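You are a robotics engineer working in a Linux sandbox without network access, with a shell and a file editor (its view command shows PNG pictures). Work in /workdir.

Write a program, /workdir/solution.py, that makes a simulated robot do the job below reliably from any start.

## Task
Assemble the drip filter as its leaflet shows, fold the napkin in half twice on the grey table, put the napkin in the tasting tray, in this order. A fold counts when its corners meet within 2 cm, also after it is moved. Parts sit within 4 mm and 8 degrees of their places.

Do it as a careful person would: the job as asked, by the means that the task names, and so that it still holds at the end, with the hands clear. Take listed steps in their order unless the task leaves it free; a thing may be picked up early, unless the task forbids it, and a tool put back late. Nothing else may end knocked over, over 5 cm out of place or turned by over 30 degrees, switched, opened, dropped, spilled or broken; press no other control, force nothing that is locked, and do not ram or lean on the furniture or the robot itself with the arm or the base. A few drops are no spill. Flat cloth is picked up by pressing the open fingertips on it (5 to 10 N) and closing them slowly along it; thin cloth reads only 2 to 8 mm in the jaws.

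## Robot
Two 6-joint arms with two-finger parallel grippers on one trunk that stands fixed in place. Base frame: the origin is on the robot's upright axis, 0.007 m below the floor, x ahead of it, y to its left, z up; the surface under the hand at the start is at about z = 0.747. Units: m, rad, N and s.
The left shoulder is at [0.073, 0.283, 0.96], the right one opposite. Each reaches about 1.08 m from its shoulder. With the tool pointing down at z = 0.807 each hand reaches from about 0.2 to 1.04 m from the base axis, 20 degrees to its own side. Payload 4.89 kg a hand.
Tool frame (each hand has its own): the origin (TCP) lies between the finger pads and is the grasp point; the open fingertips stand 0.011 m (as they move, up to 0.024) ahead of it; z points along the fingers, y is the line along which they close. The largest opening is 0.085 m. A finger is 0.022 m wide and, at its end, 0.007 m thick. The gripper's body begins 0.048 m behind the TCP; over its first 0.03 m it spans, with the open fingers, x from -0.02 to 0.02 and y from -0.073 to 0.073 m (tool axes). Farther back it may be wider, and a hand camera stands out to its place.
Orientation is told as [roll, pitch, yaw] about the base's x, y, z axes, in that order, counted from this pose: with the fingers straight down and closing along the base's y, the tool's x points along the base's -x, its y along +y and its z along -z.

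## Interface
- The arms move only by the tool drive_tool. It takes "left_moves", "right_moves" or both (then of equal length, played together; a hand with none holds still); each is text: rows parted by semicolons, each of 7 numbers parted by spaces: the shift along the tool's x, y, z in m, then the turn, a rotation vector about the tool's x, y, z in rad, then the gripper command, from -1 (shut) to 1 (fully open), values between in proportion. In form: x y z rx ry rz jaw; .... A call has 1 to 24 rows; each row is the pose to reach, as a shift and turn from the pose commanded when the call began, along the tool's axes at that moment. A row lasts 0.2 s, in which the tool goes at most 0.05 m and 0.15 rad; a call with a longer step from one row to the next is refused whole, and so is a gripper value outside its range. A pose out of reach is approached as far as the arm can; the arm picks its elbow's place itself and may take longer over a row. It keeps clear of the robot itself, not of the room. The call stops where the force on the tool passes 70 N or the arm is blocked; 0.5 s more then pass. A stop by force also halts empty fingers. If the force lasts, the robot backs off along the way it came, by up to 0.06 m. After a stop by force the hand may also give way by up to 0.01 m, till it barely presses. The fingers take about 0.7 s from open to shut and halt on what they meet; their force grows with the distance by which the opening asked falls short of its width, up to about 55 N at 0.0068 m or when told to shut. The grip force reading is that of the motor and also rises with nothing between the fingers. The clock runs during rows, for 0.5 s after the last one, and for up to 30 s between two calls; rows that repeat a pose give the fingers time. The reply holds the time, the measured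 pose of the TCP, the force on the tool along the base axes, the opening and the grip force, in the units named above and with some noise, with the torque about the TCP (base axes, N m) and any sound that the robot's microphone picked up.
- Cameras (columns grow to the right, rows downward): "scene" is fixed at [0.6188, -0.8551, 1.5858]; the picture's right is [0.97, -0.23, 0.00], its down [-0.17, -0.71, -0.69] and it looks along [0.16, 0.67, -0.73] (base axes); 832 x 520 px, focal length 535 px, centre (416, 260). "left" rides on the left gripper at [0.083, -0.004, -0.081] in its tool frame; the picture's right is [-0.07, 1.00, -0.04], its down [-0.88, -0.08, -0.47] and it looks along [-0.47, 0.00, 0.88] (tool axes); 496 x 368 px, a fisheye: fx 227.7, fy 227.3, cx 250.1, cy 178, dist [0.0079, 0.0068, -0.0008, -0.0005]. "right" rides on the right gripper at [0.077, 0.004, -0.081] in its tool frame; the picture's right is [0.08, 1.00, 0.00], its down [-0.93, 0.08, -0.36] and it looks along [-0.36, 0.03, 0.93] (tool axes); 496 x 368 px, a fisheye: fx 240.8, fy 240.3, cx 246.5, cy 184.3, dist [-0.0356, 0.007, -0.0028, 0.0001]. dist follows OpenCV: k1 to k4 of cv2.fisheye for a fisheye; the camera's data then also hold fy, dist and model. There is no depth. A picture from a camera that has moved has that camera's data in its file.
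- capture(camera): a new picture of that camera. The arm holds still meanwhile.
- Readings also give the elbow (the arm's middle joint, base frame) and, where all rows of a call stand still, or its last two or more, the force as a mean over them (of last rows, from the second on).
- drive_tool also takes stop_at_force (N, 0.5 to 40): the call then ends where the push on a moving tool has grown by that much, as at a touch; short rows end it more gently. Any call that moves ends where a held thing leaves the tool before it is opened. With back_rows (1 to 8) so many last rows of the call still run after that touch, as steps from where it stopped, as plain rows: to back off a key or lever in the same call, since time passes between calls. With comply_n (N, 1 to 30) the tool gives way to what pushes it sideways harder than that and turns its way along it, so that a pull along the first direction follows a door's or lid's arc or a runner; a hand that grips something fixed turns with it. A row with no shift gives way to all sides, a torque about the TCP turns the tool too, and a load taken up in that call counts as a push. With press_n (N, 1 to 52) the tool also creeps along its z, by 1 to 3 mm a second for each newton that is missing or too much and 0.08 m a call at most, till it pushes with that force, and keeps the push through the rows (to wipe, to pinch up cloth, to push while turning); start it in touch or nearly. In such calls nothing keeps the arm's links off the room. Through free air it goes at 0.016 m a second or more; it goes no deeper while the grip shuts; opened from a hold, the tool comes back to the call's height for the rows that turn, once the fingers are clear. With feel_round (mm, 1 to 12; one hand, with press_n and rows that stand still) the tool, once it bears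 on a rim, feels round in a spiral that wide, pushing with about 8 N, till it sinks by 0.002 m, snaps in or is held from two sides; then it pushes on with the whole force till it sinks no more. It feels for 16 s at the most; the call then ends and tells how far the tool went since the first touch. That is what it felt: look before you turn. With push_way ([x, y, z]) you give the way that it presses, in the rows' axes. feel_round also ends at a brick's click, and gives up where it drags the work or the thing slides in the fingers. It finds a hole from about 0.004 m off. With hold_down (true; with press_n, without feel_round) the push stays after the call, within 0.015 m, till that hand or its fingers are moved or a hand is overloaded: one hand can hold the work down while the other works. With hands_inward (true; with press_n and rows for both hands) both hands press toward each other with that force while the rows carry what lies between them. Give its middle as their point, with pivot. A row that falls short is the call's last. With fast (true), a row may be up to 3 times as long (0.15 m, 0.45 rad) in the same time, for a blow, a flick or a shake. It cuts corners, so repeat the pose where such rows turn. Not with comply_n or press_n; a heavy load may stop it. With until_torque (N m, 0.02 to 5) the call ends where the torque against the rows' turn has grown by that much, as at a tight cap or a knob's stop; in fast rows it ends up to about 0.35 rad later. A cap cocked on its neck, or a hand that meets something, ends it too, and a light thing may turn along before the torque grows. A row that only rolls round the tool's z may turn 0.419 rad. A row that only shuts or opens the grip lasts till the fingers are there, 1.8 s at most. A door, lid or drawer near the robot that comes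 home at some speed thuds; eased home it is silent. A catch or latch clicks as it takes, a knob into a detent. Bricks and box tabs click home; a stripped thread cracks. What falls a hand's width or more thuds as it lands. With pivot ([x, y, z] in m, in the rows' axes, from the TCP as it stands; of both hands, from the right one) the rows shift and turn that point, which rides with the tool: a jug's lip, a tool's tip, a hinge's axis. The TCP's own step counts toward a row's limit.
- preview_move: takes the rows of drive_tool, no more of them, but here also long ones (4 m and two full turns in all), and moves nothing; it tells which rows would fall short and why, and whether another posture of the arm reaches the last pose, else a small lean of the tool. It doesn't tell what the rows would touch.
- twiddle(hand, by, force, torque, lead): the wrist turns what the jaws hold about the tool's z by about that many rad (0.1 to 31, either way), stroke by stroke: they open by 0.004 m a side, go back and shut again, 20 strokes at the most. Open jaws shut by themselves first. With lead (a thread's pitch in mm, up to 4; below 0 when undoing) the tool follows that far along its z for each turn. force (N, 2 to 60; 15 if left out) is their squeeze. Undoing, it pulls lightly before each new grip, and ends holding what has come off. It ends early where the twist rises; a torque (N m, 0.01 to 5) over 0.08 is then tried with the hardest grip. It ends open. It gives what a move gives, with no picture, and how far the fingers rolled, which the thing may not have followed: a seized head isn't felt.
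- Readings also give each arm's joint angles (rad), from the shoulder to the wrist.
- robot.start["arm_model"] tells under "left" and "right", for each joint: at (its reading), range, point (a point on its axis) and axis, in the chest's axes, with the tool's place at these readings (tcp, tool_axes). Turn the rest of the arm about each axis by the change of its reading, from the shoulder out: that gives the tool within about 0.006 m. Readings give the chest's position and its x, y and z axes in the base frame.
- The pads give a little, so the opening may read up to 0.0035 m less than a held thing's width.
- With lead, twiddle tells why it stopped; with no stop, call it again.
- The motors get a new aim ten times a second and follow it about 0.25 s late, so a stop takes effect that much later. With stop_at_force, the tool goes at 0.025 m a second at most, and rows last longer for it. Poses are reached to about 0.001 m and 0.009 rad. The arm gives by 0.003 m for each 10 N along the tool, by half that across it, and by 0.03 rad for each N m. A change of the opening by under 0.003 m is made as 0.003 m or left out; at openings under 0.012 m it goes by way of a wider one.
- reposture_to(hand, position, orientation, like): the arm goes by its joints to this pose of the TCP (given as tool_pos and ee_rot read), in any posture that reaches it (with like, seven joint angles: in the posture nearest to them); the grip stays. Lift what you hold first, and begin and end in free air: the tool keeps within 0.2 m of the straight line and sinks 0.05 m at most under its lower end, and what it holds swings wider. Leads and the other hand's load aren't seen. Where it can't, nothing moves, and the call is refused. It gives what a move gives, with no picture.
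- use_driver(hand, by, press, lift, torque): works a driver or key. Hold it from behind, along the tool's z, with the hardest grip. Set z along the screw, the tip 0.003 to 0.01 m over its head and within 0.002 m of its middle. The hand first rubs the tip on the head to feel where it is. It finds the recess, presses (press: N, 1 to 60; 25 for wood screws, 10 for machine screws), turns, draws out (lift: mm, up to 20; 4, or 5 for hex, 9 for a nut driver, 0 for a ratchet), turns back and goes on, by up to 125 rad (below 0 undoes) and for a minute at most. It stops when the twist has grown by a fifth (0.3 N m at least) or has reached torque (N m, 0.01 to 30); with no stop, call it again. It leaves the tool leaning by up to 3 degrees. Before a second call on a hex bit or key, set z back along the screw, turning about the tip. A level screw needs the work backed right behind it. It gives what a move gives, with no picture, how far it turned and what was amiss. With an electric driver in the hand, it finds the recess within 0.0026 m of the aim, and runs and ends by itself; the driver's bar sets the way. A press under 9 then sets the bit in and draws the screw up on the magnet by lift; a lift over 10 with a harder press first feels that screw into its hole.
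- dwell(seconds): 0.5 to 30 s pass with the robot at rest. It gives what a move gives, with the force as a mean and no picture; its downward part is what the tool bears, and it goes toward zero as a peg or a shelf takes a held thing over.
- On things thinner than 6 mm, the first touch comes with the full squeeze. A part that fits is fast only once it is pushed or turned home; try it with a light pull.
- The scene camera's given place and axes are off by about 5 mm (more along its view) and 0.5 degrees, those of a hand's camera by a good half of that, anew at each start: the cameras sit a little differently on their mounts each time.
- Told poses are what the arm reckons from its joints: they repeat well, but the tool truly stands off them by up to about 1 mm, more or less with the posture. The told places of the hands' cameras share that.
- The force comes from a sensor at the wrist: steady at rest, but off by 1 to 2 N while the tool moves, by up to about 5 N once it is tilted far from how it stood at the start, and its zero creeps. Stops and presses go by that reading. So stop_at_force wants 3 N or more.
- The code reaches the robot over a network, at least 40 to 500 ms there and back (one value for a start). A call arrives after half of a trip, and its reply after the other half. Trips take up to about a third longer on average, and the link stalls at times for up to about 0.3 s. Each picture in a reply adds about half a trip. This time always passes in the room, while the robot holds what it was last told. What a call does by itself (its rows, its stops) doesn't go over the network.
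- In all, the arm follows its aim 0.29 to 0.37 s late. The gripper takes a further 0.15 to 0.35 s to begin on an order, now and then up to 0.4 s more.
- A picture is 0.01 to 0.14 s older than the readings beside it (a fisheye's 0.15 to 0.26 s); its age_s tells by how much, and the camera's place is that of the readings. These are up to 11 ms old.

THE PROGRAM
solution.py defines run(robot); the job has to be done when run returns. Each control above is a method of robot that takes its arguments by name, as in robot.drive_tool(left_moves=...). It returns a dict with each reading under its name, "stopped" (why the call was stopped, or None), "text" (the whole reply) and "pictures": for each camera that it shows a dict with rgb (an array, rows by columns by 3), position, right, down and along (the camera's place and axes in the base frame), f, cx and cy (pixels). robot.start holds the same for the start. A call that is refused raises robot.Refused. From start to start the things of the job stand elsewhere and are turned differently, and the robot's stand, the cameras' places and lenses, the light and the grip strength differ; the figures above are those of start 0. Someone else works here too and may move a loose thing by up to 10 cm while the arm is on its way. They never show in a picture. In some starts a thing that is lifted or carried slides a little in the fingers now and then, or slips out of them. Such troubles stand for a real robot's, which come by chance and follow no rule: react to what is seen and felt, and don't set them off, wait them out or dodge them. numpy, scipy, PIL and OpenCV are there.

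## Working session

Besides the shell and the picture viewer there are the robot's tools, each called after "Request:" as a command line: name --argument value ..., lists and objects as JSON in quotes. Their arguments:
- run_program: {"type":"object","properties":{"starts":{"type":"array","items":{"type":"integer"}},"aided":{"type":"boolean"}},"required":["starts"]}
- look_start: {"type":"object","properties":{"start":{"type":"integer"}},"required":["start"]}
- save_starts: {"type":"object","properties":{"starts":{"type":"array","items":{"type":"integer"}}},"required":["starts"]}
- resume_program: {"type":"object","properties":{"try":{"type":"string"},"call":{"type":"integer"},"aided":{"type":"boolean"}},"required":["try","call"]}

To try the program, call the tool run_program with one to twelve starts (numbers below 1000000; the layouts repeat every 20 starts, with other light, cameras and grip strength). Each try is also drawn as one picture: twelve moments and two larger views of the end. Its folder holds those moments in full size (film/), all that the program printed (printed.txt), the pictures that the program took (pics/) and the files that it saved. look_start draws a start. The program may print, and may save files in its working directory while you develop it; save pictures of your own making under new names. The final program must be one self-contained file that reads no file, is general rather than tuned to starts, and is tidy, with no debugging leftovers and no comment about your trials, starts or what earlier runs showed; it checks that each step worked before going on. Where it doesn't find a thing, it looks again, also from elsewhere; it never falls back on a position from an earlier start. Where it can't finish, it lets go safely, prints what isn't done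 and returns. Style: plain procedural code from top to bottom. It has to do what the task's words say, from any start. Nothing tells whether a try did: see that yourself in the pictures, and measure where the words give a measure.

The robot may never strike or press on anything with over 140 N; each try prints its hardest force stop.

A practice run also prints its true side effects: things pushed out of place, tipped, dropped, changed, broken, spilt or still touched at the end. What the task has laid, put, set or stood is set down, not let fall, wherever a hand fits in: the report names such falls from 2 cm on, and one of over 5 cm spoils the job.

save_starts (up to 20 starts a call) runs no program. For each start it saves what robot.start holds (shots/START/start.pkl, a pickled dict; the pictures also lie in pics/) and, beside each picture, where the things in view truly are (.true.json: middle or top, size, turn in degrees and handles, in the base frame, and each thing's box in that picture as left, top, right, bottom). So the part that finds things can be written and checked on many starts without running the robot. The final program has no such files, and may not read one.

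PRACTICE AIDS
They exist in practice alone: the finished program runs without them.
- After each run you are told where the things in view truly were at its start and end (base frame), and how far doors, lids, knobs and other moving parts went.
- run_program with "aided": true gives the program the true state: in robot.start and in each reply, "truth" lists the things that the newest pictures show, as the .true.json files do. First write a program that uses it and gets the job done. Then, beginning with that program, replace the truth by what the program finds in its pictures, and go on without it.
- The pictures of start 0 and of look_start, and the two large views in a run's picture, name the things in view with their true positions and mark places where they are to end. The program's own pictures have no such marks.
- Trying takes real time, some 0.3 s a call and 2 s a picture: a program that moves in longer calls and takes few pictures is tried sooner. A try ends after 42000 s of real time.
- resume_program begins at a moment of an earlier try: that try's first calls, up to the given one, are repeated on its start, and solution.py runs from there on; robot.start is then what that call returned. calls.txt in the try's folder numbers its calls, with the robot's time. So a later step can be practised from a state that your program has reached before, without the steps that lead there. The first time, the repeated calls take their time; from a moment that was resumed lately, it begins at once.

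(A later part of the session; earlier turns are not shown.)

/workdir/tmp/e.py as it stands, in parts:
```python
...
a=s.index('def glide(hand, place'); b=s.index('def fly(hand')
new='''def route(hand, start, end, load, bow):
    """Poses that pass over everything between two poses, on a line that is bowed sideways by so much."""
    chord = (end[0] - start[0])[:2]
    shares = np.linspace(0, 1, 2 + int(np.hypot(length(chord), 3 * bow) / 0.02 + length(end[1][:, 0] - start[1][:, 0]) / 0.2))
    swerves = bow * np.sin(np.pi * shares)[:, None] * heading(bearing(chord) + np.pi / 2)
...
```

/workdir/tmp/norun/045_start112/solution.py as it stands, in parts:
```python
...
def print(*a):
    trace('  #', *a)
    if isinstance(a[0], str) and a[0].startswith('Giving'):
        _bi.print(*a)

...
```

Request:
run_program --starts '[212,213,214,215,216,217,218,219,220,221,222,223]'

```text
start 212: the program ran to its end; ended at 1461 s after 597 calls; force stops 0; side effects: none; picture: runs/058_start212/film.png
truly, at the start (base frame, m): coaster middle [0.901, 0.272, 0.75], turned 86.0 degrees; tasting glass middle [0.798, 0.341, 0.781], turned -106.0 degrees; filter plate middle [0.713, 0.214, 0.752], turned 85.0 degrees; filter cup middle [0.636, 0.328, 0.768], turned 109.0 degrees; filter press middle [0.618, 0.129, 0.763], turned -104.0 degrees; filter lid middle [0.835, 0.143, 0.757], turned 88.0 degrees; napkin middle [0.843, -0.033, 0.76], its own corners [[0.808, 0.007, 0.745], [0.862, 0.06, 0.76], [1.002, -0.012, 0.745], [0.811, -0.127, 0.745]], 36% lying open; grey table top [0.949, -0.017, 0.744], turned -84.0 degrees; tasting tray top [0.833, -0.365, 0.749], turned -84.0 degrees; tower lid middle [0.648, 0.471, 0.758], turned -123.0 degrees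; tasting tray middle [0.833, -0.365, 0.758], turned -84.0 degrees
truly, at the end (base frame, m): coaster middle [0.849, 0.373, 0.75], turned 70.0 degrees; tasting glass middle [0.849, 0.373, 0.786], turned -102.0 degrees; filter plate middle [0.851, 0.374, 0.825], turned 99.0 degrees; filter cup middle [0.851, 0.373, 0.848], turned 115.0 degrees; filter lid middle [0.851, 0.374, 0.879], turned 104.0 degrees; napkin middle [0.834, -0.372, 0.752], its own corners [[0.76, -0.456, 0.753], [0.757, -0.452, 0.75], [0.76, -0.45, 0.751], [0.757, -0.445, 0.752]], 26% lying open; grey table top [0.949, -0.017, 0.744], turned -84.0 degrees; tasting tray top [0.833, -0.365, 0.749], turned -84.0 degrees; tower lid middle [0.648, 0.471, 0.758], turned -123.0 degrees; water vessel middle [0.689, 0.628, 0.781], turned -51.0 degrees; drip spreader middle [0.738, 0.557, 0.753], turned -100.0 degrees

start 213: the program ran to its end; ended at 940 s after 374 calls; force stops 0; side effects: none; picture: runs/058_start213/film.png
truly, at the start (base frame, m): coaster middle [0.932, 0.272, 0.749], turned -153.0 degrees; tasting glass middle [0.803, 0.236, 0.781], turned -20.0 degrees; filter plate middle [0.7, 0.205, 0.751], turned -18.0 degrees; filter cup middle [0.872, 0.364, 0.767], turned -135.0 degrees; filter press middle [0.903, 0.067, 0.762], turned -107.0 degrees; filter lid middle [0.729, 0.081, 0.756], turned 164.0 degrees; napkin middle [0.837, -0.096, 0.759], its own corners [[0.766, -0.083, 0.743], [0.81, 0.003, 0.749], [0.926, -0.008, 0.743], [0.82, -0.241, 0.743]], 35% lying open; grey table top [0.972, -0.067, 0.742], turned -83.0 degrees; tasting tray top [0.845, -0.427, 0.747], turned -89.0 degrees; tasting tray middle [0.845, -0.427, 0.756], turned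 -89.0 degrees; tower lid middle [0.658, 0.511, 0.756], turned -122.0 degrees; drip spreader middle [0.757, 0.505, 0.751], turned -109.0 degrees; water vessel middle [0.677, 0.6, 0.778], turned -70.0 degrees; knurled dome nut middle [0.591, 0.601, 0.754], turned -29.0 degrees; ceramic filter middle [0.776, 0.574, 0.782], turned -81.0 degrees; tower pillar middle [0.63, 0.658, 0.774], turned -89.0 degrees
truly, at the end (base frame, m): coaster middle [0.865, 0.326, 0.749], turned -174.0 degrees; tasting glass middle [0.865, 0.326, 0.786], turned -12.0 degrees; filter plate middle [0.865, 0.326, 0.827], turned -6.0 degrees; filter cup middle [0.864, 0.326, 0.851], turned -92.0 degrees; filter lid middle [0.864, 0.326, 0.883], turned -175.0 degrees; napkin middle [0.843, -0.432, 0.751], its own corners [[0.768, -0.511, 0.748], [0.765, -0.509, 0.751], [0.763, -0.51, 0.749], [0.767, -0.512, 0.749]], 26% lying open; grey table top [0.972, -0.067, 0.742], turned -83.0 degrees; tasting tray top [0.845, -0.427, 0.747], turned -89.0 degrees; drip spreader middle [0.757, 0.505, 0.751], turned -109.0 degrees

start 214: the program ran to its end; ended at 1567 s after 648 calls; force stops 0; side effects: none; picture: runs/058_start214/film.png
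truly, at the start (base frame, m): coaster middle [0.881, -0.226, 0.748], turned 138.0 degrees; tasting glass middle [0.76, -0.01, 0.782], turned -103.0 degrees; filter plate middle [0.742, -0.128, 0.75], turned 108.0 degrees; filter cup middle [0.915, -0.026, 0.767], turned 76.0 degrees; filter press middle [0.602, -0.132, 0.762], turned 73.0 degrees; filter lid middle [0.678, 0.054, 0.756], turned 57.0 degrees; napkin middle [0.778, -0.384, 0.757], its own corners [[0.754, -0.337, 0.742], [0.824, -0.303, 0.742], [0.926, -0.432, 0.742], [0.661, -0.466, 0.743]], 36% lying open; grey table top [0.874, -0.406, 0.741], turned -105.0 degrees; tasting tray top [0.624, -0.686, 0.746], turned -106.0 degrees; tasting tray middle [0.624, -0.686, 0.756], turned -106.0 degrees; tower lid middle [0.807, 0.181, 0.755], turned -64.0 degrees
truly, at the end (base frame, m): coaster middle [0.8, 0.019, 0.748], turned 140.0 degrees; tasting glass middle [0.8, 0.019, 0.788], turned -99.0 degrees; filter plate middle [0.801, 0.019, 0.831], turned 118.0 degrees; filter cup middle [0.801, 0.019, 0.856], turned -66.0 degrees; filter lid middle [0.802, 0.019, 0.891], turned 59.0 degrees; napkin middle [0.632, -0.697, 0.75], its own corners [[0.545, -0.749, 0.747], [0.528, -0.743, 0.749], [0.532, -0.74, 0.755], [0.544, -0.746, 0.747]], 26% lying open; grey table top [0.874, -0.406, 0.741], turned -105.0 degrees; tasting tray top [0.624, -0.686, 0.746], turned -106.0 degrees; tasting tray middle [0.624, -0.686, 0.756], turned -106.0 degrees; knurled dome nut middle [0.787, 0.472, 0.753], turned -94.0 degrees

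start 215: the program ran to its end; ended at 908 s after 395 calls; force stops 0; side effects: none; picture: runs/058_start215/film.png
truly, at the start (base frame, m): coaster middle [0.943, -0.202, 0.746], turned -153.0 degrees; tasting glass middle [0.956, 0.063, 0.778], turned 146.0 degrees; filter plate middle [0.739, 0.052, 0.748], turned 89.0 degrees; filter cup middle [0.742, -0.25, 0.764], turned 37.0 degrees; filter press middle [0.906, -0.111, 0.759], turned -54.0 degrees; filter lid middle [0.82, -0.044, 0.754], turned -89.0 degrees; napkin middle [0.793, -0.384, 0.758], its own corners [[0.765, -0.339, 0.741], [0.889, -0.357, 0.742], [0.942, -0.401, 0.741], [0.692, -0.452, 0.741]], 29% lying open; grey table top [0.918, -0.354, 0.74], turned -96.0 degrees; tasting tray top [0.764, -0.675, 0.745], turned -96.0 degrees; knurled dome nut middle [0.697, 0.501, 0.751], turned -145.0 degrees; tower pillar middle [0.747, 0.483, 0.772], turned -73.0 degrees; knurled dome nut middle [0.71, 0.374, 0.751], turned -81.0 degrees; tower pillar middle [0.758, 0.552, 0.772], turned -137.0 degrees; tasting tray middle [0.764, -0.675, 0.755], turned -96.0 degrees
truly, at the end (base frame, m): coaster middle [0.85, 0.053, 0.746], turned 134.0 degrees; tasting glass middle [0.85, 0.053, 0.783], turned -60.0 degrees; filter plate middle [0.851, 0.053, 0.823], turned 94.0 degrees; filter cup middle [0.852, 0.053, 0.847], turned -4.0 degrees; filter lid middle [0.852, 0.053, 0.878], turned -61.0 degrees; napkin middle [0.764, -0.679, 0.749], its own corners [[0.678, -0.747, 0.763], [0.676, -0.748, 0.749], [0.68, -0.744, 0.748], [0.678, -0.748, 0.746]], 25% lying open; grey table top [0.918, -0.354, 0.74], turned -96.0 degrees; tasting tray top [0.764, -0.675, 0.745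], turned -96.0 degrees; knurled dome nut middle [0.697, 0.501, 0.751], turned -145.0 degrees; tower pillar middle [0.747, 0.483, 0.772], turned -73.0 degrees; knurled dome nut middle [0.71, 0.374, 0.751], turned -81.0 degrees; tower pillar middle [0.758, 0.552, 0.772], turned -137.0 degrees

start 216: the program ran to its end; ended at 3811 s after 1489 calls; force stops 0; side effects: none; picture: runs/058_start216/film.png
truly, at the start (base frame, m): coaster middle [0.922, -0.225, 0.744], turned -29.0 degrees; tasting glass middle [0.921, -0.086, 0.775], turned -28.0 degrees; filter plate middle [0.812, -0.003, 0.746], turned -39.0 degrees; filter cup middle [0.988, -0.152, 0.762], turned 72.0 degrees; filter press middle [0.768, -0.121, 0.757], turned -18.0 degrees; filter lid middle [0.72, 0.011, 0.751], turned 161.0 degrees; napkin middle [0.796, -0.433, 0.752], its own corners [[0.784, -0.375, 0.739], [0.847, -0.347, 0.744], [0.869, -0.529, 0.739], [0.671, -0.472, 0.739]], 35% lying open; grey table top [0.869, -0.397, 0.738], turned -104.0 degrees; tasting tray top [0.66, -0.696, 0.743], turned -102.0 degrees; tasting tray middle [0.66, -0.696, 0.751], turned -102.0 degrees
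truly, at the end (base frame, m): coaster middle [0.834, 0.02, 0.744], turned -6.0 degrees; tasting glass middle [0.833, 0.02, 0.781], turned 134.0 degrees; filter plate middle [0.834, 0.019, 0.82], turned -37.0 degrees; filter cup middle [0.833, 0.019, 0.843], turned -97.0 degrees; filter lid middle [0.833, 0.019, 0.875], turned 167.0 degrees; napkin middle [0.656, -0.703, 0.746], its own corners [[0.557, -0.757, 0.747], [0.562, -0.757, 0.743], [0.561, -0.751, 0.744], [0.56, -0.754, 0.747]], 25% lying open; grey table top [0.869, -0.397, 0.738], turned -104.0 degrees; tasting tray top [0.66, -0.696, 0.743], turned -102.0 degrees; tasting tray middle [0.66, -0.696, 0.751], turned -102.0 degrees

start 217: the program ran to its end; ended at 942 s after 426 calls; force stops 0; side effects: none; picture: runs/058_start217/film.png
truly, at the start (base frame, m): coaster middle [0.651, 0.15, 0.753], turned -174.0 degrees; tasting glass middle [0.959, 0.023, 0.788], turned 73.0 degrees; filter plate middle [0.709, 0.251, 0.756], turned -118.0 degrees; filter cup middle [0.767, -0.026, 0.773], turned 8.0 degrees; filter press middle [0.85, 0.168, 0.768], turned -30.0 degrees; filter lid middle [0.67, -0.002, 0.761], turned 70.0 degrees; napkin middle [0.765, -0.22, 0.762], its own corners [[0.713, -0.196, 0.747], [0.765, -0.122, 0.747], [0.912, -0.216, 0.747], [0.707, -0.351, 0.75]], 38% lying open; grey table top [0.904, -0.205, 0.747], turned -95.0 degrees; tasting tray top [0.664, -0.512, 0.751], turned -95.0 degrees; tasting tray middle [0.664, -0.512, 0.76], turned -95.0 degrees; tower lid middle [0.663, 0.388, 0.761], turned -77.0 degrees; water vessel middle [0.723, 0.456, 0.783], turned -67.0 degrees; drip spreader middle [0.814, 0.387, 0.755], turned -141.0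 degrees
truly, at the end (base frame, m): coaster middle [0.876, 0.199, 0.753], turned -165.0 degrees; tasting glass middle [0.877, 0.199, 0.794], turned 141.0 degrees; filter plate middle [0.876, 0.199, 0.837], turned -120.0 degrees; filter cup middle [0.876, 0.2, 0.863], turned 26.0 degrees; filter lid middle [0.876, 0.2, 0.898], turned 90.0 degrees; napkin middle [0.669, -0.526, 0.757], its own corners [[0.578, -0.579, 0.752], [0.575, -0.582, 0.753], [0.578, -0.579, 0.755], [0.579, -0.583, 0.752]], 24% lying open; grey table top [0.904, -0.205, 0.747], turned -95.0 degrees; tasting tray top [0.664, -0.512, 0.751], turned -95.0 degrees; tasting tray middle [0.664, -0.512, 0.76], turned -95.0 degrees; tower lid middle [0.663, 0.388, 0.761], turned -77.0 degrees; water vessel middle [0.723, 0.456, 0.783], turned -67.0 degrees; tower pillar middle [0.751, 0.559, 0.775], turned -147.0 degrees; tower pillar middle [0.796, 0.549, 0.775], turned -112.0 degrees

start 218: the program ran to its end; ended at 2095 s after 755 calls; force stops 0; side effects: none; picture: runs/058_start218/film.png
truly, at the start (base frame, m): coaster middle [0.788, -0.119, 0.752], turned 169.0 degrees; tasting glass middle [0.993, 0.135, 0.784], turned -41.0 degrees; filter plate middle [0.701, 0.132, 0.754], turned -167.0 degrees; filter cup middle [0.998, -0.025, 0.77], turned -16.0 degrees; filter press middle [0.746, 0.05, 0.765], turned 132.0 degrees; filter lid middle [0.822, 0.01, 0.759], turned 105.0 degrees; napkin middle [0.814, -0.275, 0.762], its own corners [[0.794, -0.242, 0.746], [0.853, -0.191, 0.746], [0.919, -0.271, 0.763], [0.727, -0.361, 0.746]], 25% lying open; grey table top [0.939, -0.269, 0.745], turned -94.0 degrees; tasting tray top [0.759, -0.6, 0.75],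 turned -103.0 degrees; tower lid middle [0.693, 0.28, 0.759], turned -123.0 degrees; tasting tray middle [0.759, -0.6, 0.758], turned -103.0 degrees; water vessel middle [0.767, 0.39, 0.786], turned -57.0 degrees
truly, at the end (base frame, m): coaster middle [0.87, 0.138, 0.752], turned 163.0 degrees; tasting glass middle [0.87, 0.139, 0.79], turned 47.0 degrees; filter plate middle [0.871, 0.139, 0.831], turned -162.0 degrees; filter cup middle [0.871, 0.139, 0.855], turned 135.0 degrees; filter lid middle [0.871, 0.14, 0.888], turned 115.0 degrees; napkin middle [0.755, -0.608, 0.752], its own corners [[0.658, -0.662, 0.752], [0.657, -0.66, 0.75], [0.655, -0.654, 0.753], [0.655, -0.645, 0.752]], 26% lying open; grey table top [0.939, -0.269, 0.745], turned -94.0 degrees; tasting tray top [0.759, -0.6, 0.75], turned -103.0 degrees; knurled dome nut middle [0.697, 0.469, 0.756], turned -82.0 degrees; water vessel middle [0.767, 0.39, 0.786], turned -57.0 degrees; tower pillar middle [0.768, 0.573, 0.775], turned -98.0 degrees; tower lid middle [0.693, 0.28, 0.759], turned -123.0 degrees; tower pillar middle [0.798, 0.532, 0.775], turned -78.0 degrees; tasting tray middle [0.759, -0.6, 0.758], turned -103.0 degrees

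start 219: the program ran to its end; ended at 882 s after 341 calls; force stops 0; side effects: none; picture: runs/058_start219/film.png
truly, at the start (base frame, m): coaster middle [0.823, 0.174, 0.74], turned -86.0 degrees; tasting glass middle [0.92, 0.035, 0.775], turned -48.0 degrees; filter plate middle [0.949, 0.299, 0.742], turned 100.0 degrees; filter cup middle [0.682, 0.208, 0.76], turned 92.0 degrees; filter press middle [0.676, 0.315, 0.754], turned -9.0 degrees; filter lid middle [0.747, 0.312, 0.748], turned -76.0 degrees; napkin middle [0.823, -0.11, 0.75], its own corners [[0.788, -0.073, 0.733], [0.852, -0.088, 0.779], [0.944, -0.067, 0.733], [0.753, -0.204, 0.733]], 32% lying open; grey table top [0.96, -0.09, 0.733], turned -86.0 degrees; tasting tray top [0.822, -0.448, 0.737], turned -84.0 degrees; tower lid middle [0.644, 0.446, 0.747], turned -88.0 degrees; drip spreader middle [0.756, 0.486, 0.741], turned -62.0 degrees; water vessel middle [0.663, 0.537, 0.767], turned -117.0 degrees; tasting tray middle [0.822, -0.448, 0.746], turned -84.0 degrees; coffee cylinder middle [0.918, 0.435, 0.762], turned -83.0 degrees
truly, at the end (base frame, m): coaster middle [0.868, 0.297, 0.74], turned -99.0 degrees; tasting glass middle [0.869, 0.297, 0.781], turned 128.0 degrees; filter plate middle [0.869, 0.297, 0.826], turned 101.0 degrees; filter cup middle [0.869, 0.297, 0.852], turned 103.0 degrees; filter lid middle [0.869, 0.297, 0.888], turned -63.0 degrees; napkin middle [0.827, -0.461, 0.743], its own corners [[0.749, -0.536, 0.739], [0.746, -0.533, 0.739], [0.75, -0.536, 0.74], [0.75, -0.534, 0.738]], 24% lying open; grey table top [0.96, -0.09, 0.733], turned -86.0 degrees; tasting tray top [0.822, -0.448, 0.737], turned -84.0 degrees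; tower lid middle [0.644, 0.446, 0.747], turned -88.0 degrees; drip spreader middle [0.756, 0.486, 0.741], turned -62.0 degrees

start 220: the program ran to its end; ended at 1689 s after 621 calls; force stops 0; side effects: none; picture: runs/058_start220/film.png
truly, at the start (base frame, m): coaster middle [0.932, 0.117, 0.753], turned -28.0 degrees; tasting glass middle [0.859, 0.391, 0.785], turned -75.0 degrees; filter plate middle [0.64, 0.238, 0.755], turned 139.0 degrees; filter cup middle [0.915, 0.199, 0.771], turned -176.0 degrees; filter press middle [0.691, 0.343, 0.766], turned 3.0 degrees; filter lid middle [0.594, 0.333, 0.76], turned 37.0 degrees; napkin middle [0.814, -0.053, 0.763], its own corners [[0.787, -0.008, 0.748], [0.835, 0.042, 0.764], [0.899, -0.027, 0.749], [0.724, -0.156, 0.748]], 31% lying open; grey table top [0.942, -0.001, 0.747], turned -78.0 degrees; tasting tray top [0.867, -0.36, 0.752], turned -78.0 degrees; tower lid middle [0.572, 0.465, 0.761], turned -71.0 degrees; water vessel middle [0.606, 0.595, 0.787], turned -111.0 degrees; drip spreader middle [0.684, 0.545, 0.756], turned -84.0 degrees; ceramic filter middle [0.678, 0.619, 0.786], turned -95.0 degrees; tasting tray middle [0.867, -0.36, 0.762], turned -78.0 degrees
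truly, at the end (base frame, m): coaster middle [0.799, 0.369, 0.753], turned 10.0 degrees; tasting glass middle [0.799, 0.369, 0.79], turned -71.0 degrees; filter plate middle [0.8, 0.369, 0.83], turned 152.0 degrees; filter cup middle [0.801, 0.369, 0.854], turned -165.0 degrees; filter lid middle [0.801, 0.369, 0.886], turned 42.0 degrees; napkin middle [0.871, -0.371, 0.759], its own corners [[0.804, -0.454, 0.756], [0.8, -0.451, 0.753], [0.8, -0.451, 0.754], [0.799, -0.45, 0.754]], 24% lying open; grey table top [0.942, -0.001, 0.747], turned -78.0 degrees; tasting tray top [0.867, -0.36, 0.752], turned -78.0 degrees; tower lid middle [0.572, 0.465, 0.761], turned -71.0 degrees; water vessel middle [0.606, 0.595, 0.787], turned -111.0 degrees; tower pillar middle [0.589, 0.68, 0.778], turned -99.0 degrees; drip spreader middle [0.684, 0.545, 0.756], turned -84.0 degrees; knurled dome nut middle [0.542, 0.71, 0.758], turned -55.0 degrees; ceramic filter middle [0.678, 0.619, 0.786], turned -95.0 degrees; knurled dome nut middle [0.466, 0.765, 0.758], turned -67.0 degrees; tower pillar middle [0.571, 0.78, 0.778], turned -77.0 degrees

start 221: the program ran to its end; ended at 1113 s after 463 calls; force stops 0; side effects: none; picture: runs/058_start221/film.png
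truly, at the start (base frame, m): coaster middle [0.883, -0.217, 0.745], turned 8.0 degrees; tasting glass middle [0.803, 0.074, 0.78], turned 91.0 degrees; filter plate middle [0.649, -0.033, 0.747], turned 79.0 degrees; filter cup middle [0.793, -0.008, 0.765], turned 93.0 degrees; filter press middle [1.009, -0.011, 0.759], turned 173.0 degrees; filter lid middle [0.739, -0.179, 0.753], turned 1.0 degrees; napkin middle [0.768, -0.386, 0.752], its own corners [[0.743, -0.342, 0.738], [0.806, -0.292, 0.746], [0.874, -0.362, 0.738], [0.673, -0.476, 0.738]], 33% lying open; grey table top [0.897, -0.352, 0.738], turned -99.0 degrees; tasting tray top [0.75, -0.667, 0.742], turned -92.0 degrees; tower lid middle [0.715, 0.188, 0.752], turned -91.0 degrees; drip spreader middle [0.831, 0.258, 0.747], turned -149.0 degrees; coffee cylinder middle [0.924, 0.145, 0.767], turned -127.0 degrees; water vessel middle [0.734, 0.363, 0.778], turned -95.0 degrees; ceramic filter middle [0.886, 0.321, 0.772], turned -150.0 degrees; tower pillar middle [0.805, 0.399, 0.766], turned -91.0 degrees; tasting tray middle [0.75, -0.667, 0.751], turned -92.0 degrees
truly, at the end (base frame, m): coaster middle [0.862, 0.07, 0.745], turned -24.0 degrees; tasting glass middle [0.862, 0.07, 0.786], turned 104.0 degrees; filter plate middle [0.862, 0.07, 0.831], turned 93.0 degrees; filter cup middle [0.862, 0.071, 0.857], turned 53.0 degrees; filter lid middle [0.862, 0.071, 0.892], turned 19.0 degrees; napkin middle [0.751, -0.683, 0.749], its own corners [[0.655, -0.735, 0.745], [0.665, -0.737, 0.746], [0.66, -0.735, 0.743], [0.658, -0.736, 0.744]], 22% lying open; grey table top [0.897, -0.352, 0.738], turned -99.0 degrees; tasting tray top [0.75, -0.667, 0.743], turned -92.0 degrees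; water vessel middle [0.734, 0.363, 0.778], turned -95.0 degrees; knurled dome nut middle [0.738, 0.49, 0.749], turned -96.0 degrees; knurled dome nut middle [0.77, 0.529, 0.749], turned -114.0 degrees

start 222: the program ran to its end; ended at 948 s after 376 calls; force stops 0; side effects: none; picture: runs/058_start222/film.png
truly, at the start (base frame, m): coaster middle [0.728, 0.262, 0.757], turned 108.0 degrees; tasting glass middle [0.911, 0.255, 0.79], turned 14.0 degrees; filter plate middle [0.698, 0.031, 0.759], turned -64.0 degrees; filter cup middle [0.795, -0.025, 0.776], turned 76.0 degrees; filter press middle [0.748, 0.126, 0.771], turned 48.0 degrees; filter lid middle [0.919, 0.13, 0.764], turned -104.0 degrees; napkin middle [0.893, -0.13, 0.769], its own corners [[0.887, -0.081, 0.75], [0.928, -0.029, 0.762], [0.98, -0.127, 0.75], [0.771, -0.206, 0.75]], 25% lying open; grey table top [1.002, -0.096, 0.75], turned -82.0 degrees; tasting tray top [0.925, -0.434, 0.755], turned -84.0 degrees; tower lid middle [0.699, 0.409, 0.764], turned -33.0 degrees; coffee cylinder middle [0.829, 0.41, 0.776], turned -52.0 degrees; water vessel middle [0.703, 0.52, 0.786], turned -32.0 degrees; drip spreader middle [0.778, 0.475, 0.758], turned -97.0 degrees; ceramic filter middle [0.786, 0.552, 0.788], turned -25.0 degrees
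truly, at the end (base frame, m): coaster middle [0.893, 0.286, 0.757], turned 114.0 degrees; tasting glass middle [0.892, 0.286, 0.797], turned 15.0 degrees; filter plate middle [0.893, 0.286, 0.84], turned -43.0 degrees; filter cup middle [0.892, 0.285, 0.865], turned 98.0 degrees; filter lid middle [0.892, 0.284, 0.9], turned -94.0 degrees; napkin middle [0.927, -0.443, 0.757], its own corners [[0.847, -0.516, 0.756], [0.847, -0.518, 0.755], [0.849, -0.516, 0.759], [0.844, -0.517, 0.757]], 26% lying open; grey table top [1.002, -0.096, 0.75], turned -82.0 degrees; tasting tray top [0.925, -0.434, 0.755], turned -84.0 degrees; water vessel middle [0.703, 0.52, 0.786], turned -32.0 degrees; tower lid middle [0.699, 0.409, 0.764], turned -33.0 degrees; drip spreader middle [0.778, 0.475, 0.758], turned -97.0 degrees; ceramic filter middle [0.786, 0.552, 0.788], turned -25.0 degrees

start 223: the program ran to its end; ended at 932 s after 412 calls; force stops 0; side effects: none; picture: runs/058_start223/film.png
truly, at the start (base frame, m): coaster middle [0.883, 0.086, 0.748], turned -163.0 degrees; tasting glass middle [0.853, 0.232, 0.779], turned -3.0 degrees; filter plate middle [0.986, 0.184, 0.75], turned -174.0 degrees; filter cup middle [0.73, 0.169, 0.766], turned -64.0 degrees; filter press middle [0.776, 0.035, 0.761], turned -130.0 degrees; filter lid middle [0.769, -0.132, 0.756], turned -111.0 degrees; napkin middle [0.809, -0.24, 0.758], its own corners [[0.785, -0.194, 0.743], [0.858, -0.151, 0.743], [0.889, -0.272, 0.743], [0.71, -0.329, 0.743]], 34% lying open; grey table top [0.971, -0.197, 0.742], turned -88.0 degrees; tasting tray top [0.793, -0.54, 0.747], turned -94.0 degrees; tower lid middle [0.669, 0.31, 0.756], turned -65.0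 degrees; water vessel middle [0.687, 0.446, 0.779], turned -95.0 degrees; drip spreader middle [0.808, 0.381, 0.752], turned -130.0 degrees; tower pillar middle [0.744, 0.493, 0.774], turned -62.0 degrees; coffee cylinder middle [0.928, 0.367, 0.769], turned -136.0 degrees; ceramic filter middle [0.833, 0.457, 0.78], turned -34.0 degrees; tasting tray middle [0.793, -0.54, 0.756], turned -94.0 degrees
truly, at the end (base frame, m): coaster middle [0.868, 0.209, 0.748], turned 171.0 degrees; tasting glass middle [0.867, 0.209, 0.785], turned 30.0 degrees; filter plate middle [0.868, 0.21, 0.825], turned -94.0 degrees; filter cup middle [0.868, 0.21, 0.848], turned -58.0 degrees; filter lid middle [0.868, 0.21, 0.879], turned -21.0 degrees; napkin middle [0.79, -0.544, 0.753], its own corners [[0.708, -0.616, 0.75], [0.702, -0.606, 0.755], [0.702, -0.618, 0.748], [0.708, -0.608, 0.766]], 25% lying open; grey table top [0.971, -0.197, 0.742], turned -88.0 degrees; tasting tray top [0.793, -0.54, 0.747], turned -94.0 degrees; water vessel middle [0.687, 0.446, 0.779], turned -95.0 degrees; tower pillar middle [0.744, 0.493, 0.774], turned -62.0 degrees; tower lid middle [0.669, 0.31, 0.756], turned -65.0 degrees
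```

```bash
cd /workdir; python3 - <<'EOF'
import numpy as np, itertools
C={212:[[0.76,-0.456,0.753],[0.757,-0.452,0.75],[0.76,-0.45,0.751],[0.757,-0.445,0.752]],
213:[[0.768,-0.511,0.748],[0.765,-0.509,0.751],[0.763,-0.51,0.749],[0.767,-0.512,0.749]],
214:[[0.545,-0.749,0.747],[0.528,-0.743,0.749],[0.532,-0.74,0.755],[0.544,-0.746,0.747]],
215:[[0.678,-0.747,0.763],[0.676,-0.748,0.749],[0.68,-0.744,0.748],[0.678,-0.748,0.746]],
216:[[0.557,-0.757,0.747],[0.562,-0.757,0.743],[0.561,-0.751,0.744],[0.56,-0.754,0.747]],
217:[[0.578,-0.579,0.752],[0.575,-0.582,0.753],[0.578,-0.579,0.755],[0.579,-0.583,0.752]],
218:[[0.658,-0.662,0.752],[0.657,-0.66,0.75],[0.655,-0.654,0.753],[0.655,-0.645,0.752]],
219:[[0.749,-0.536,0.739],[0.746,-0.533,0.739],[0.75,-0.536,0.74],[0.75,-0.534,0.738]],
220:[[0.804,-0.454,0.756],[0.8,-0.451,0.753],[0.8,-0.451,0.754],[0.799,-0.45,0.754]],
221:[[0.655,-0.735,0.745],[0.665,-0.737,0.746],[0.66,-0.735,0.743],[0.658,-0.736,0.744]],
222:[[0.847,-0.516,0.756],[0.847,-0.518,0.755],[0.849,-0.516,0.759],[0.844,-0.517,0.757]],
223:[[0.708,-0.616,0.75],[0.702,-0.606,0.755],[0.702,-0.618,0.748],[0.708,-0.608,0.766]]}
for k,c in C.items():
    c=np.array(c)*1000
    print(k,'3D %.1f  level %.1f'%(max(np.linalg.norm(a-b) for a,b in itertools.combinations(c,2)),max(np.linalg.norm((a-b)[:2]) for a,b in itertools.combinations(c,2))))
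EOF
for d in runs/058_*; do echo "$d: $(cat $d/printed.txt | head -5) | slips: $(grep -c 'left the tool' $d/calls.txt)"; done; head -5 runs/058_start223/calls.txt | cut -c1-250; ls runs/058_start223/film
```

```text
212 3D 11.4  level 11.4
213 3D 5.2  level 5.1
214 3D 18.1  level 18.0
215 3D 17.0  level 5.7
216 3D 7.8  level 7.2
217 3D 5.1  level 4.2
218 3D 17.3  level 17.3
219 3D 5.1  level 5.0
220 3D 6.7  level 6.4
221 3D 10.2  level 10.2
222 3D 5.5  level 5.1
223 3D 21.4  level 12.0
runs/058_start212:  | slips: 0
runs/058_start213:  | slips: 0
runs/058_start214:  | slips: 0
runs/058_start215:  | slips: 0
runs/058_start216:  | slips: 0
runs/058_start217:  | slips: 0
runs/058_start218:  | slips: 0
runs/058_start219:  | slips: 0
runs/058_start220:  | slips: 0
runs/058_start221:  | slips: 0
runs/058_start222:  | slips: 0
runs/058_start223:  | slips: 0
1 1.6 s drive_tool
2 1.7 s capture
3 1.9 s capture
4 4.7 s drive_tool
5 8.1 s drive_tool
00_0s.png
01_46s.png
02_89s.png
03_131s.png
04_164s.png
05_229s.png
06_290s.png
07_406s.png
08_504s.png
09_700s.png
10_821s.png
11_932s.png
```

View /workdir/runs/058_start223/film.png

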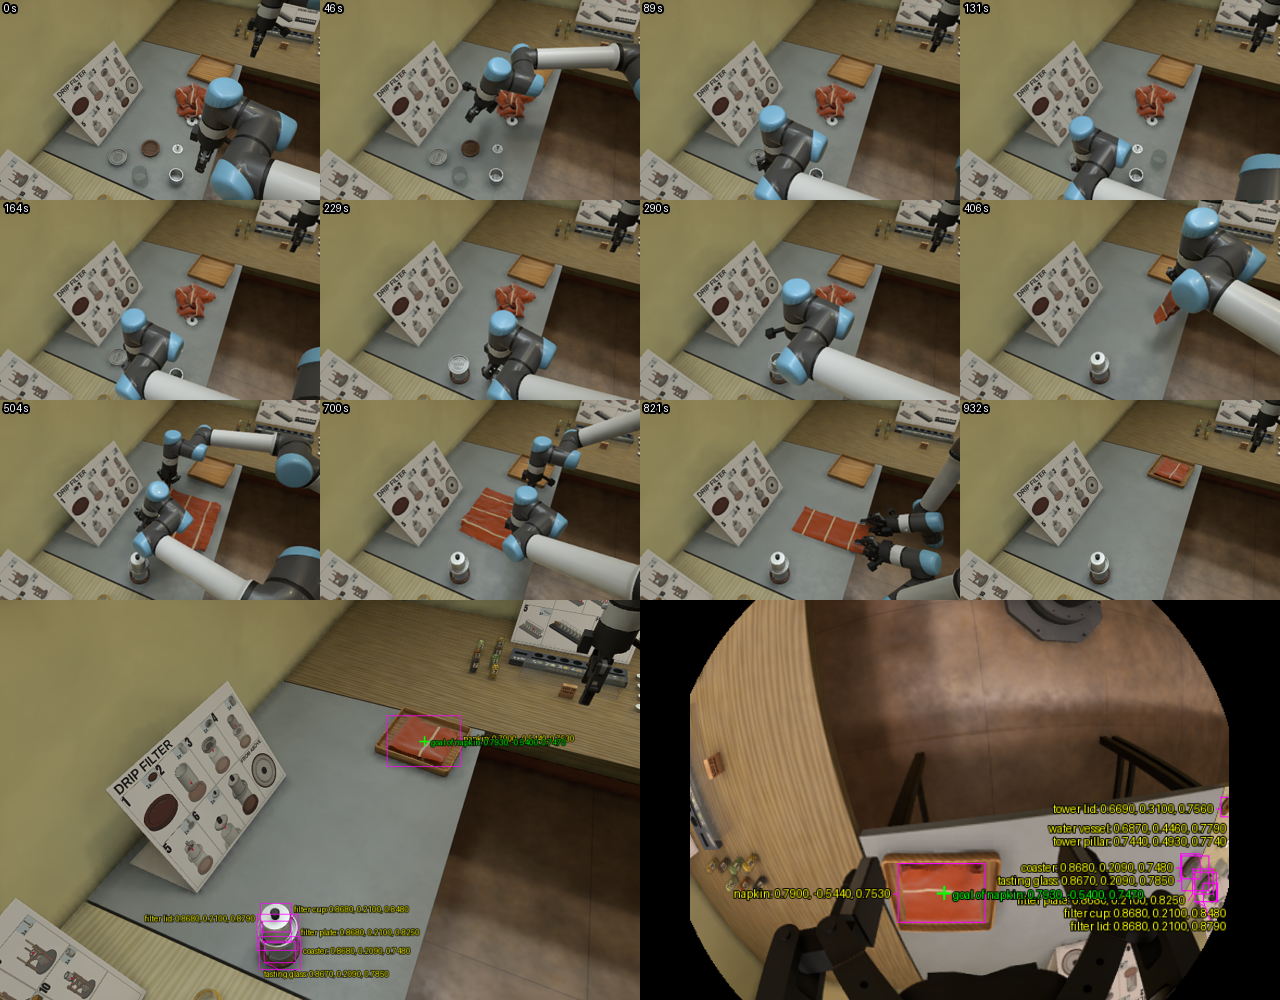

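View /workdir/runs/058_start216/film.png

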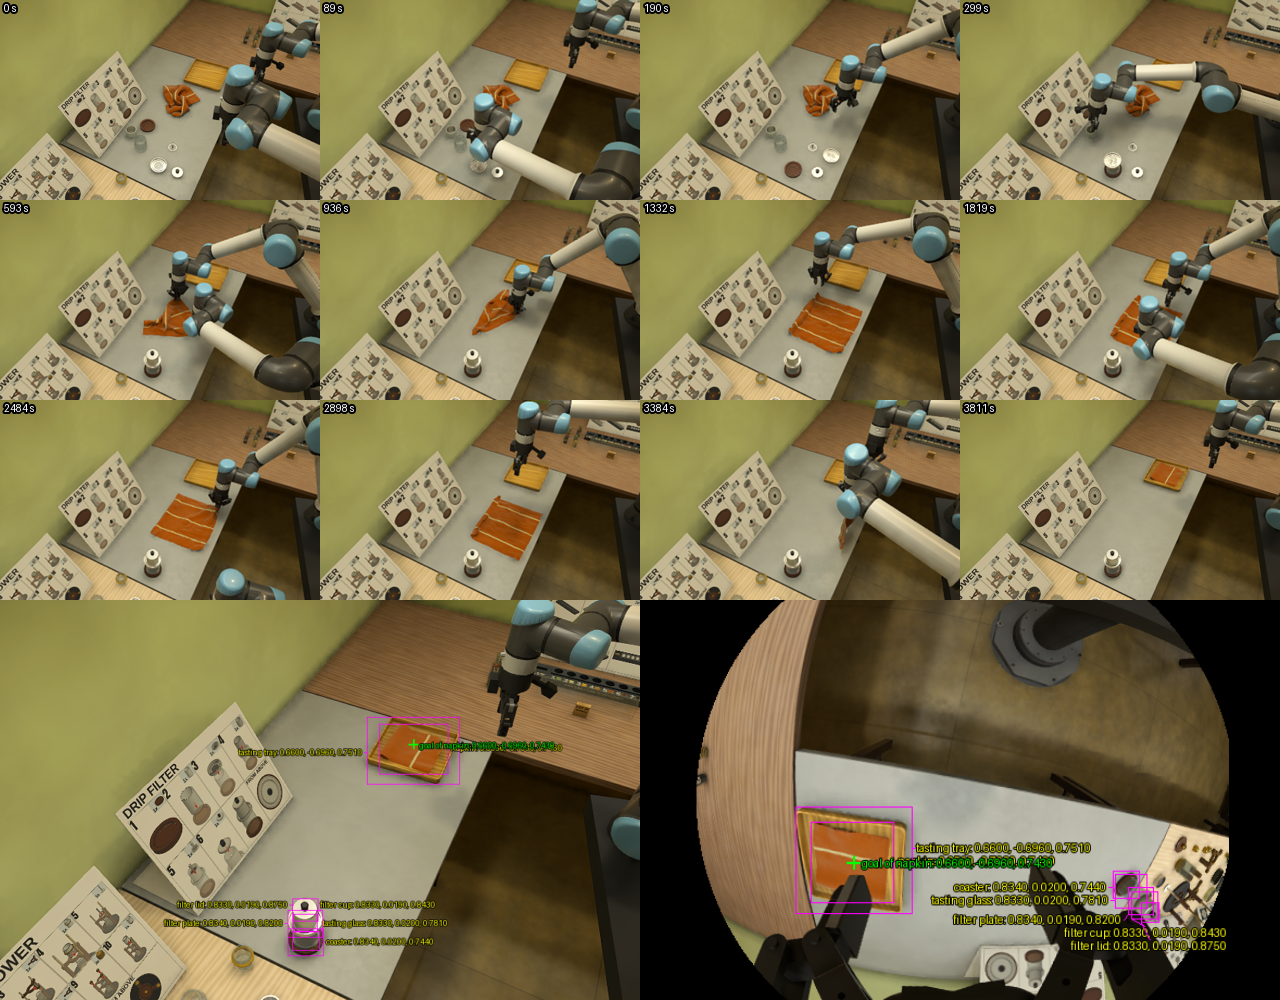

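```bash
cd /workdir && python3 - <<'EOF'
from PIL import Image, ImageDraw
ks=[212,213,214,215,217,218,219,220,221,222]
W=Image.new('RGB',(512*4,320*3))
for i,k in enumerate(ks):
    import glob
    f=sorted(glob.glob(f'runs/058_start{k}/film/11_*'))[0]
    im=Image.open(f).convert('RGB').resize((512,320)); ImageDraw.Draw(im).text((4,300),str(k),fill=(255,255,0))
    W.paste(im,(512*(i%4),320*(i//4)))
W.save('tmp/a.png')
EOF
cat runs/058_*/calls.txt | awk '{$1="";$2="";print}' | sort | uniq -c | sort -rn | head
```

```text
   5862   s drive_tool
   1035   s capture
```

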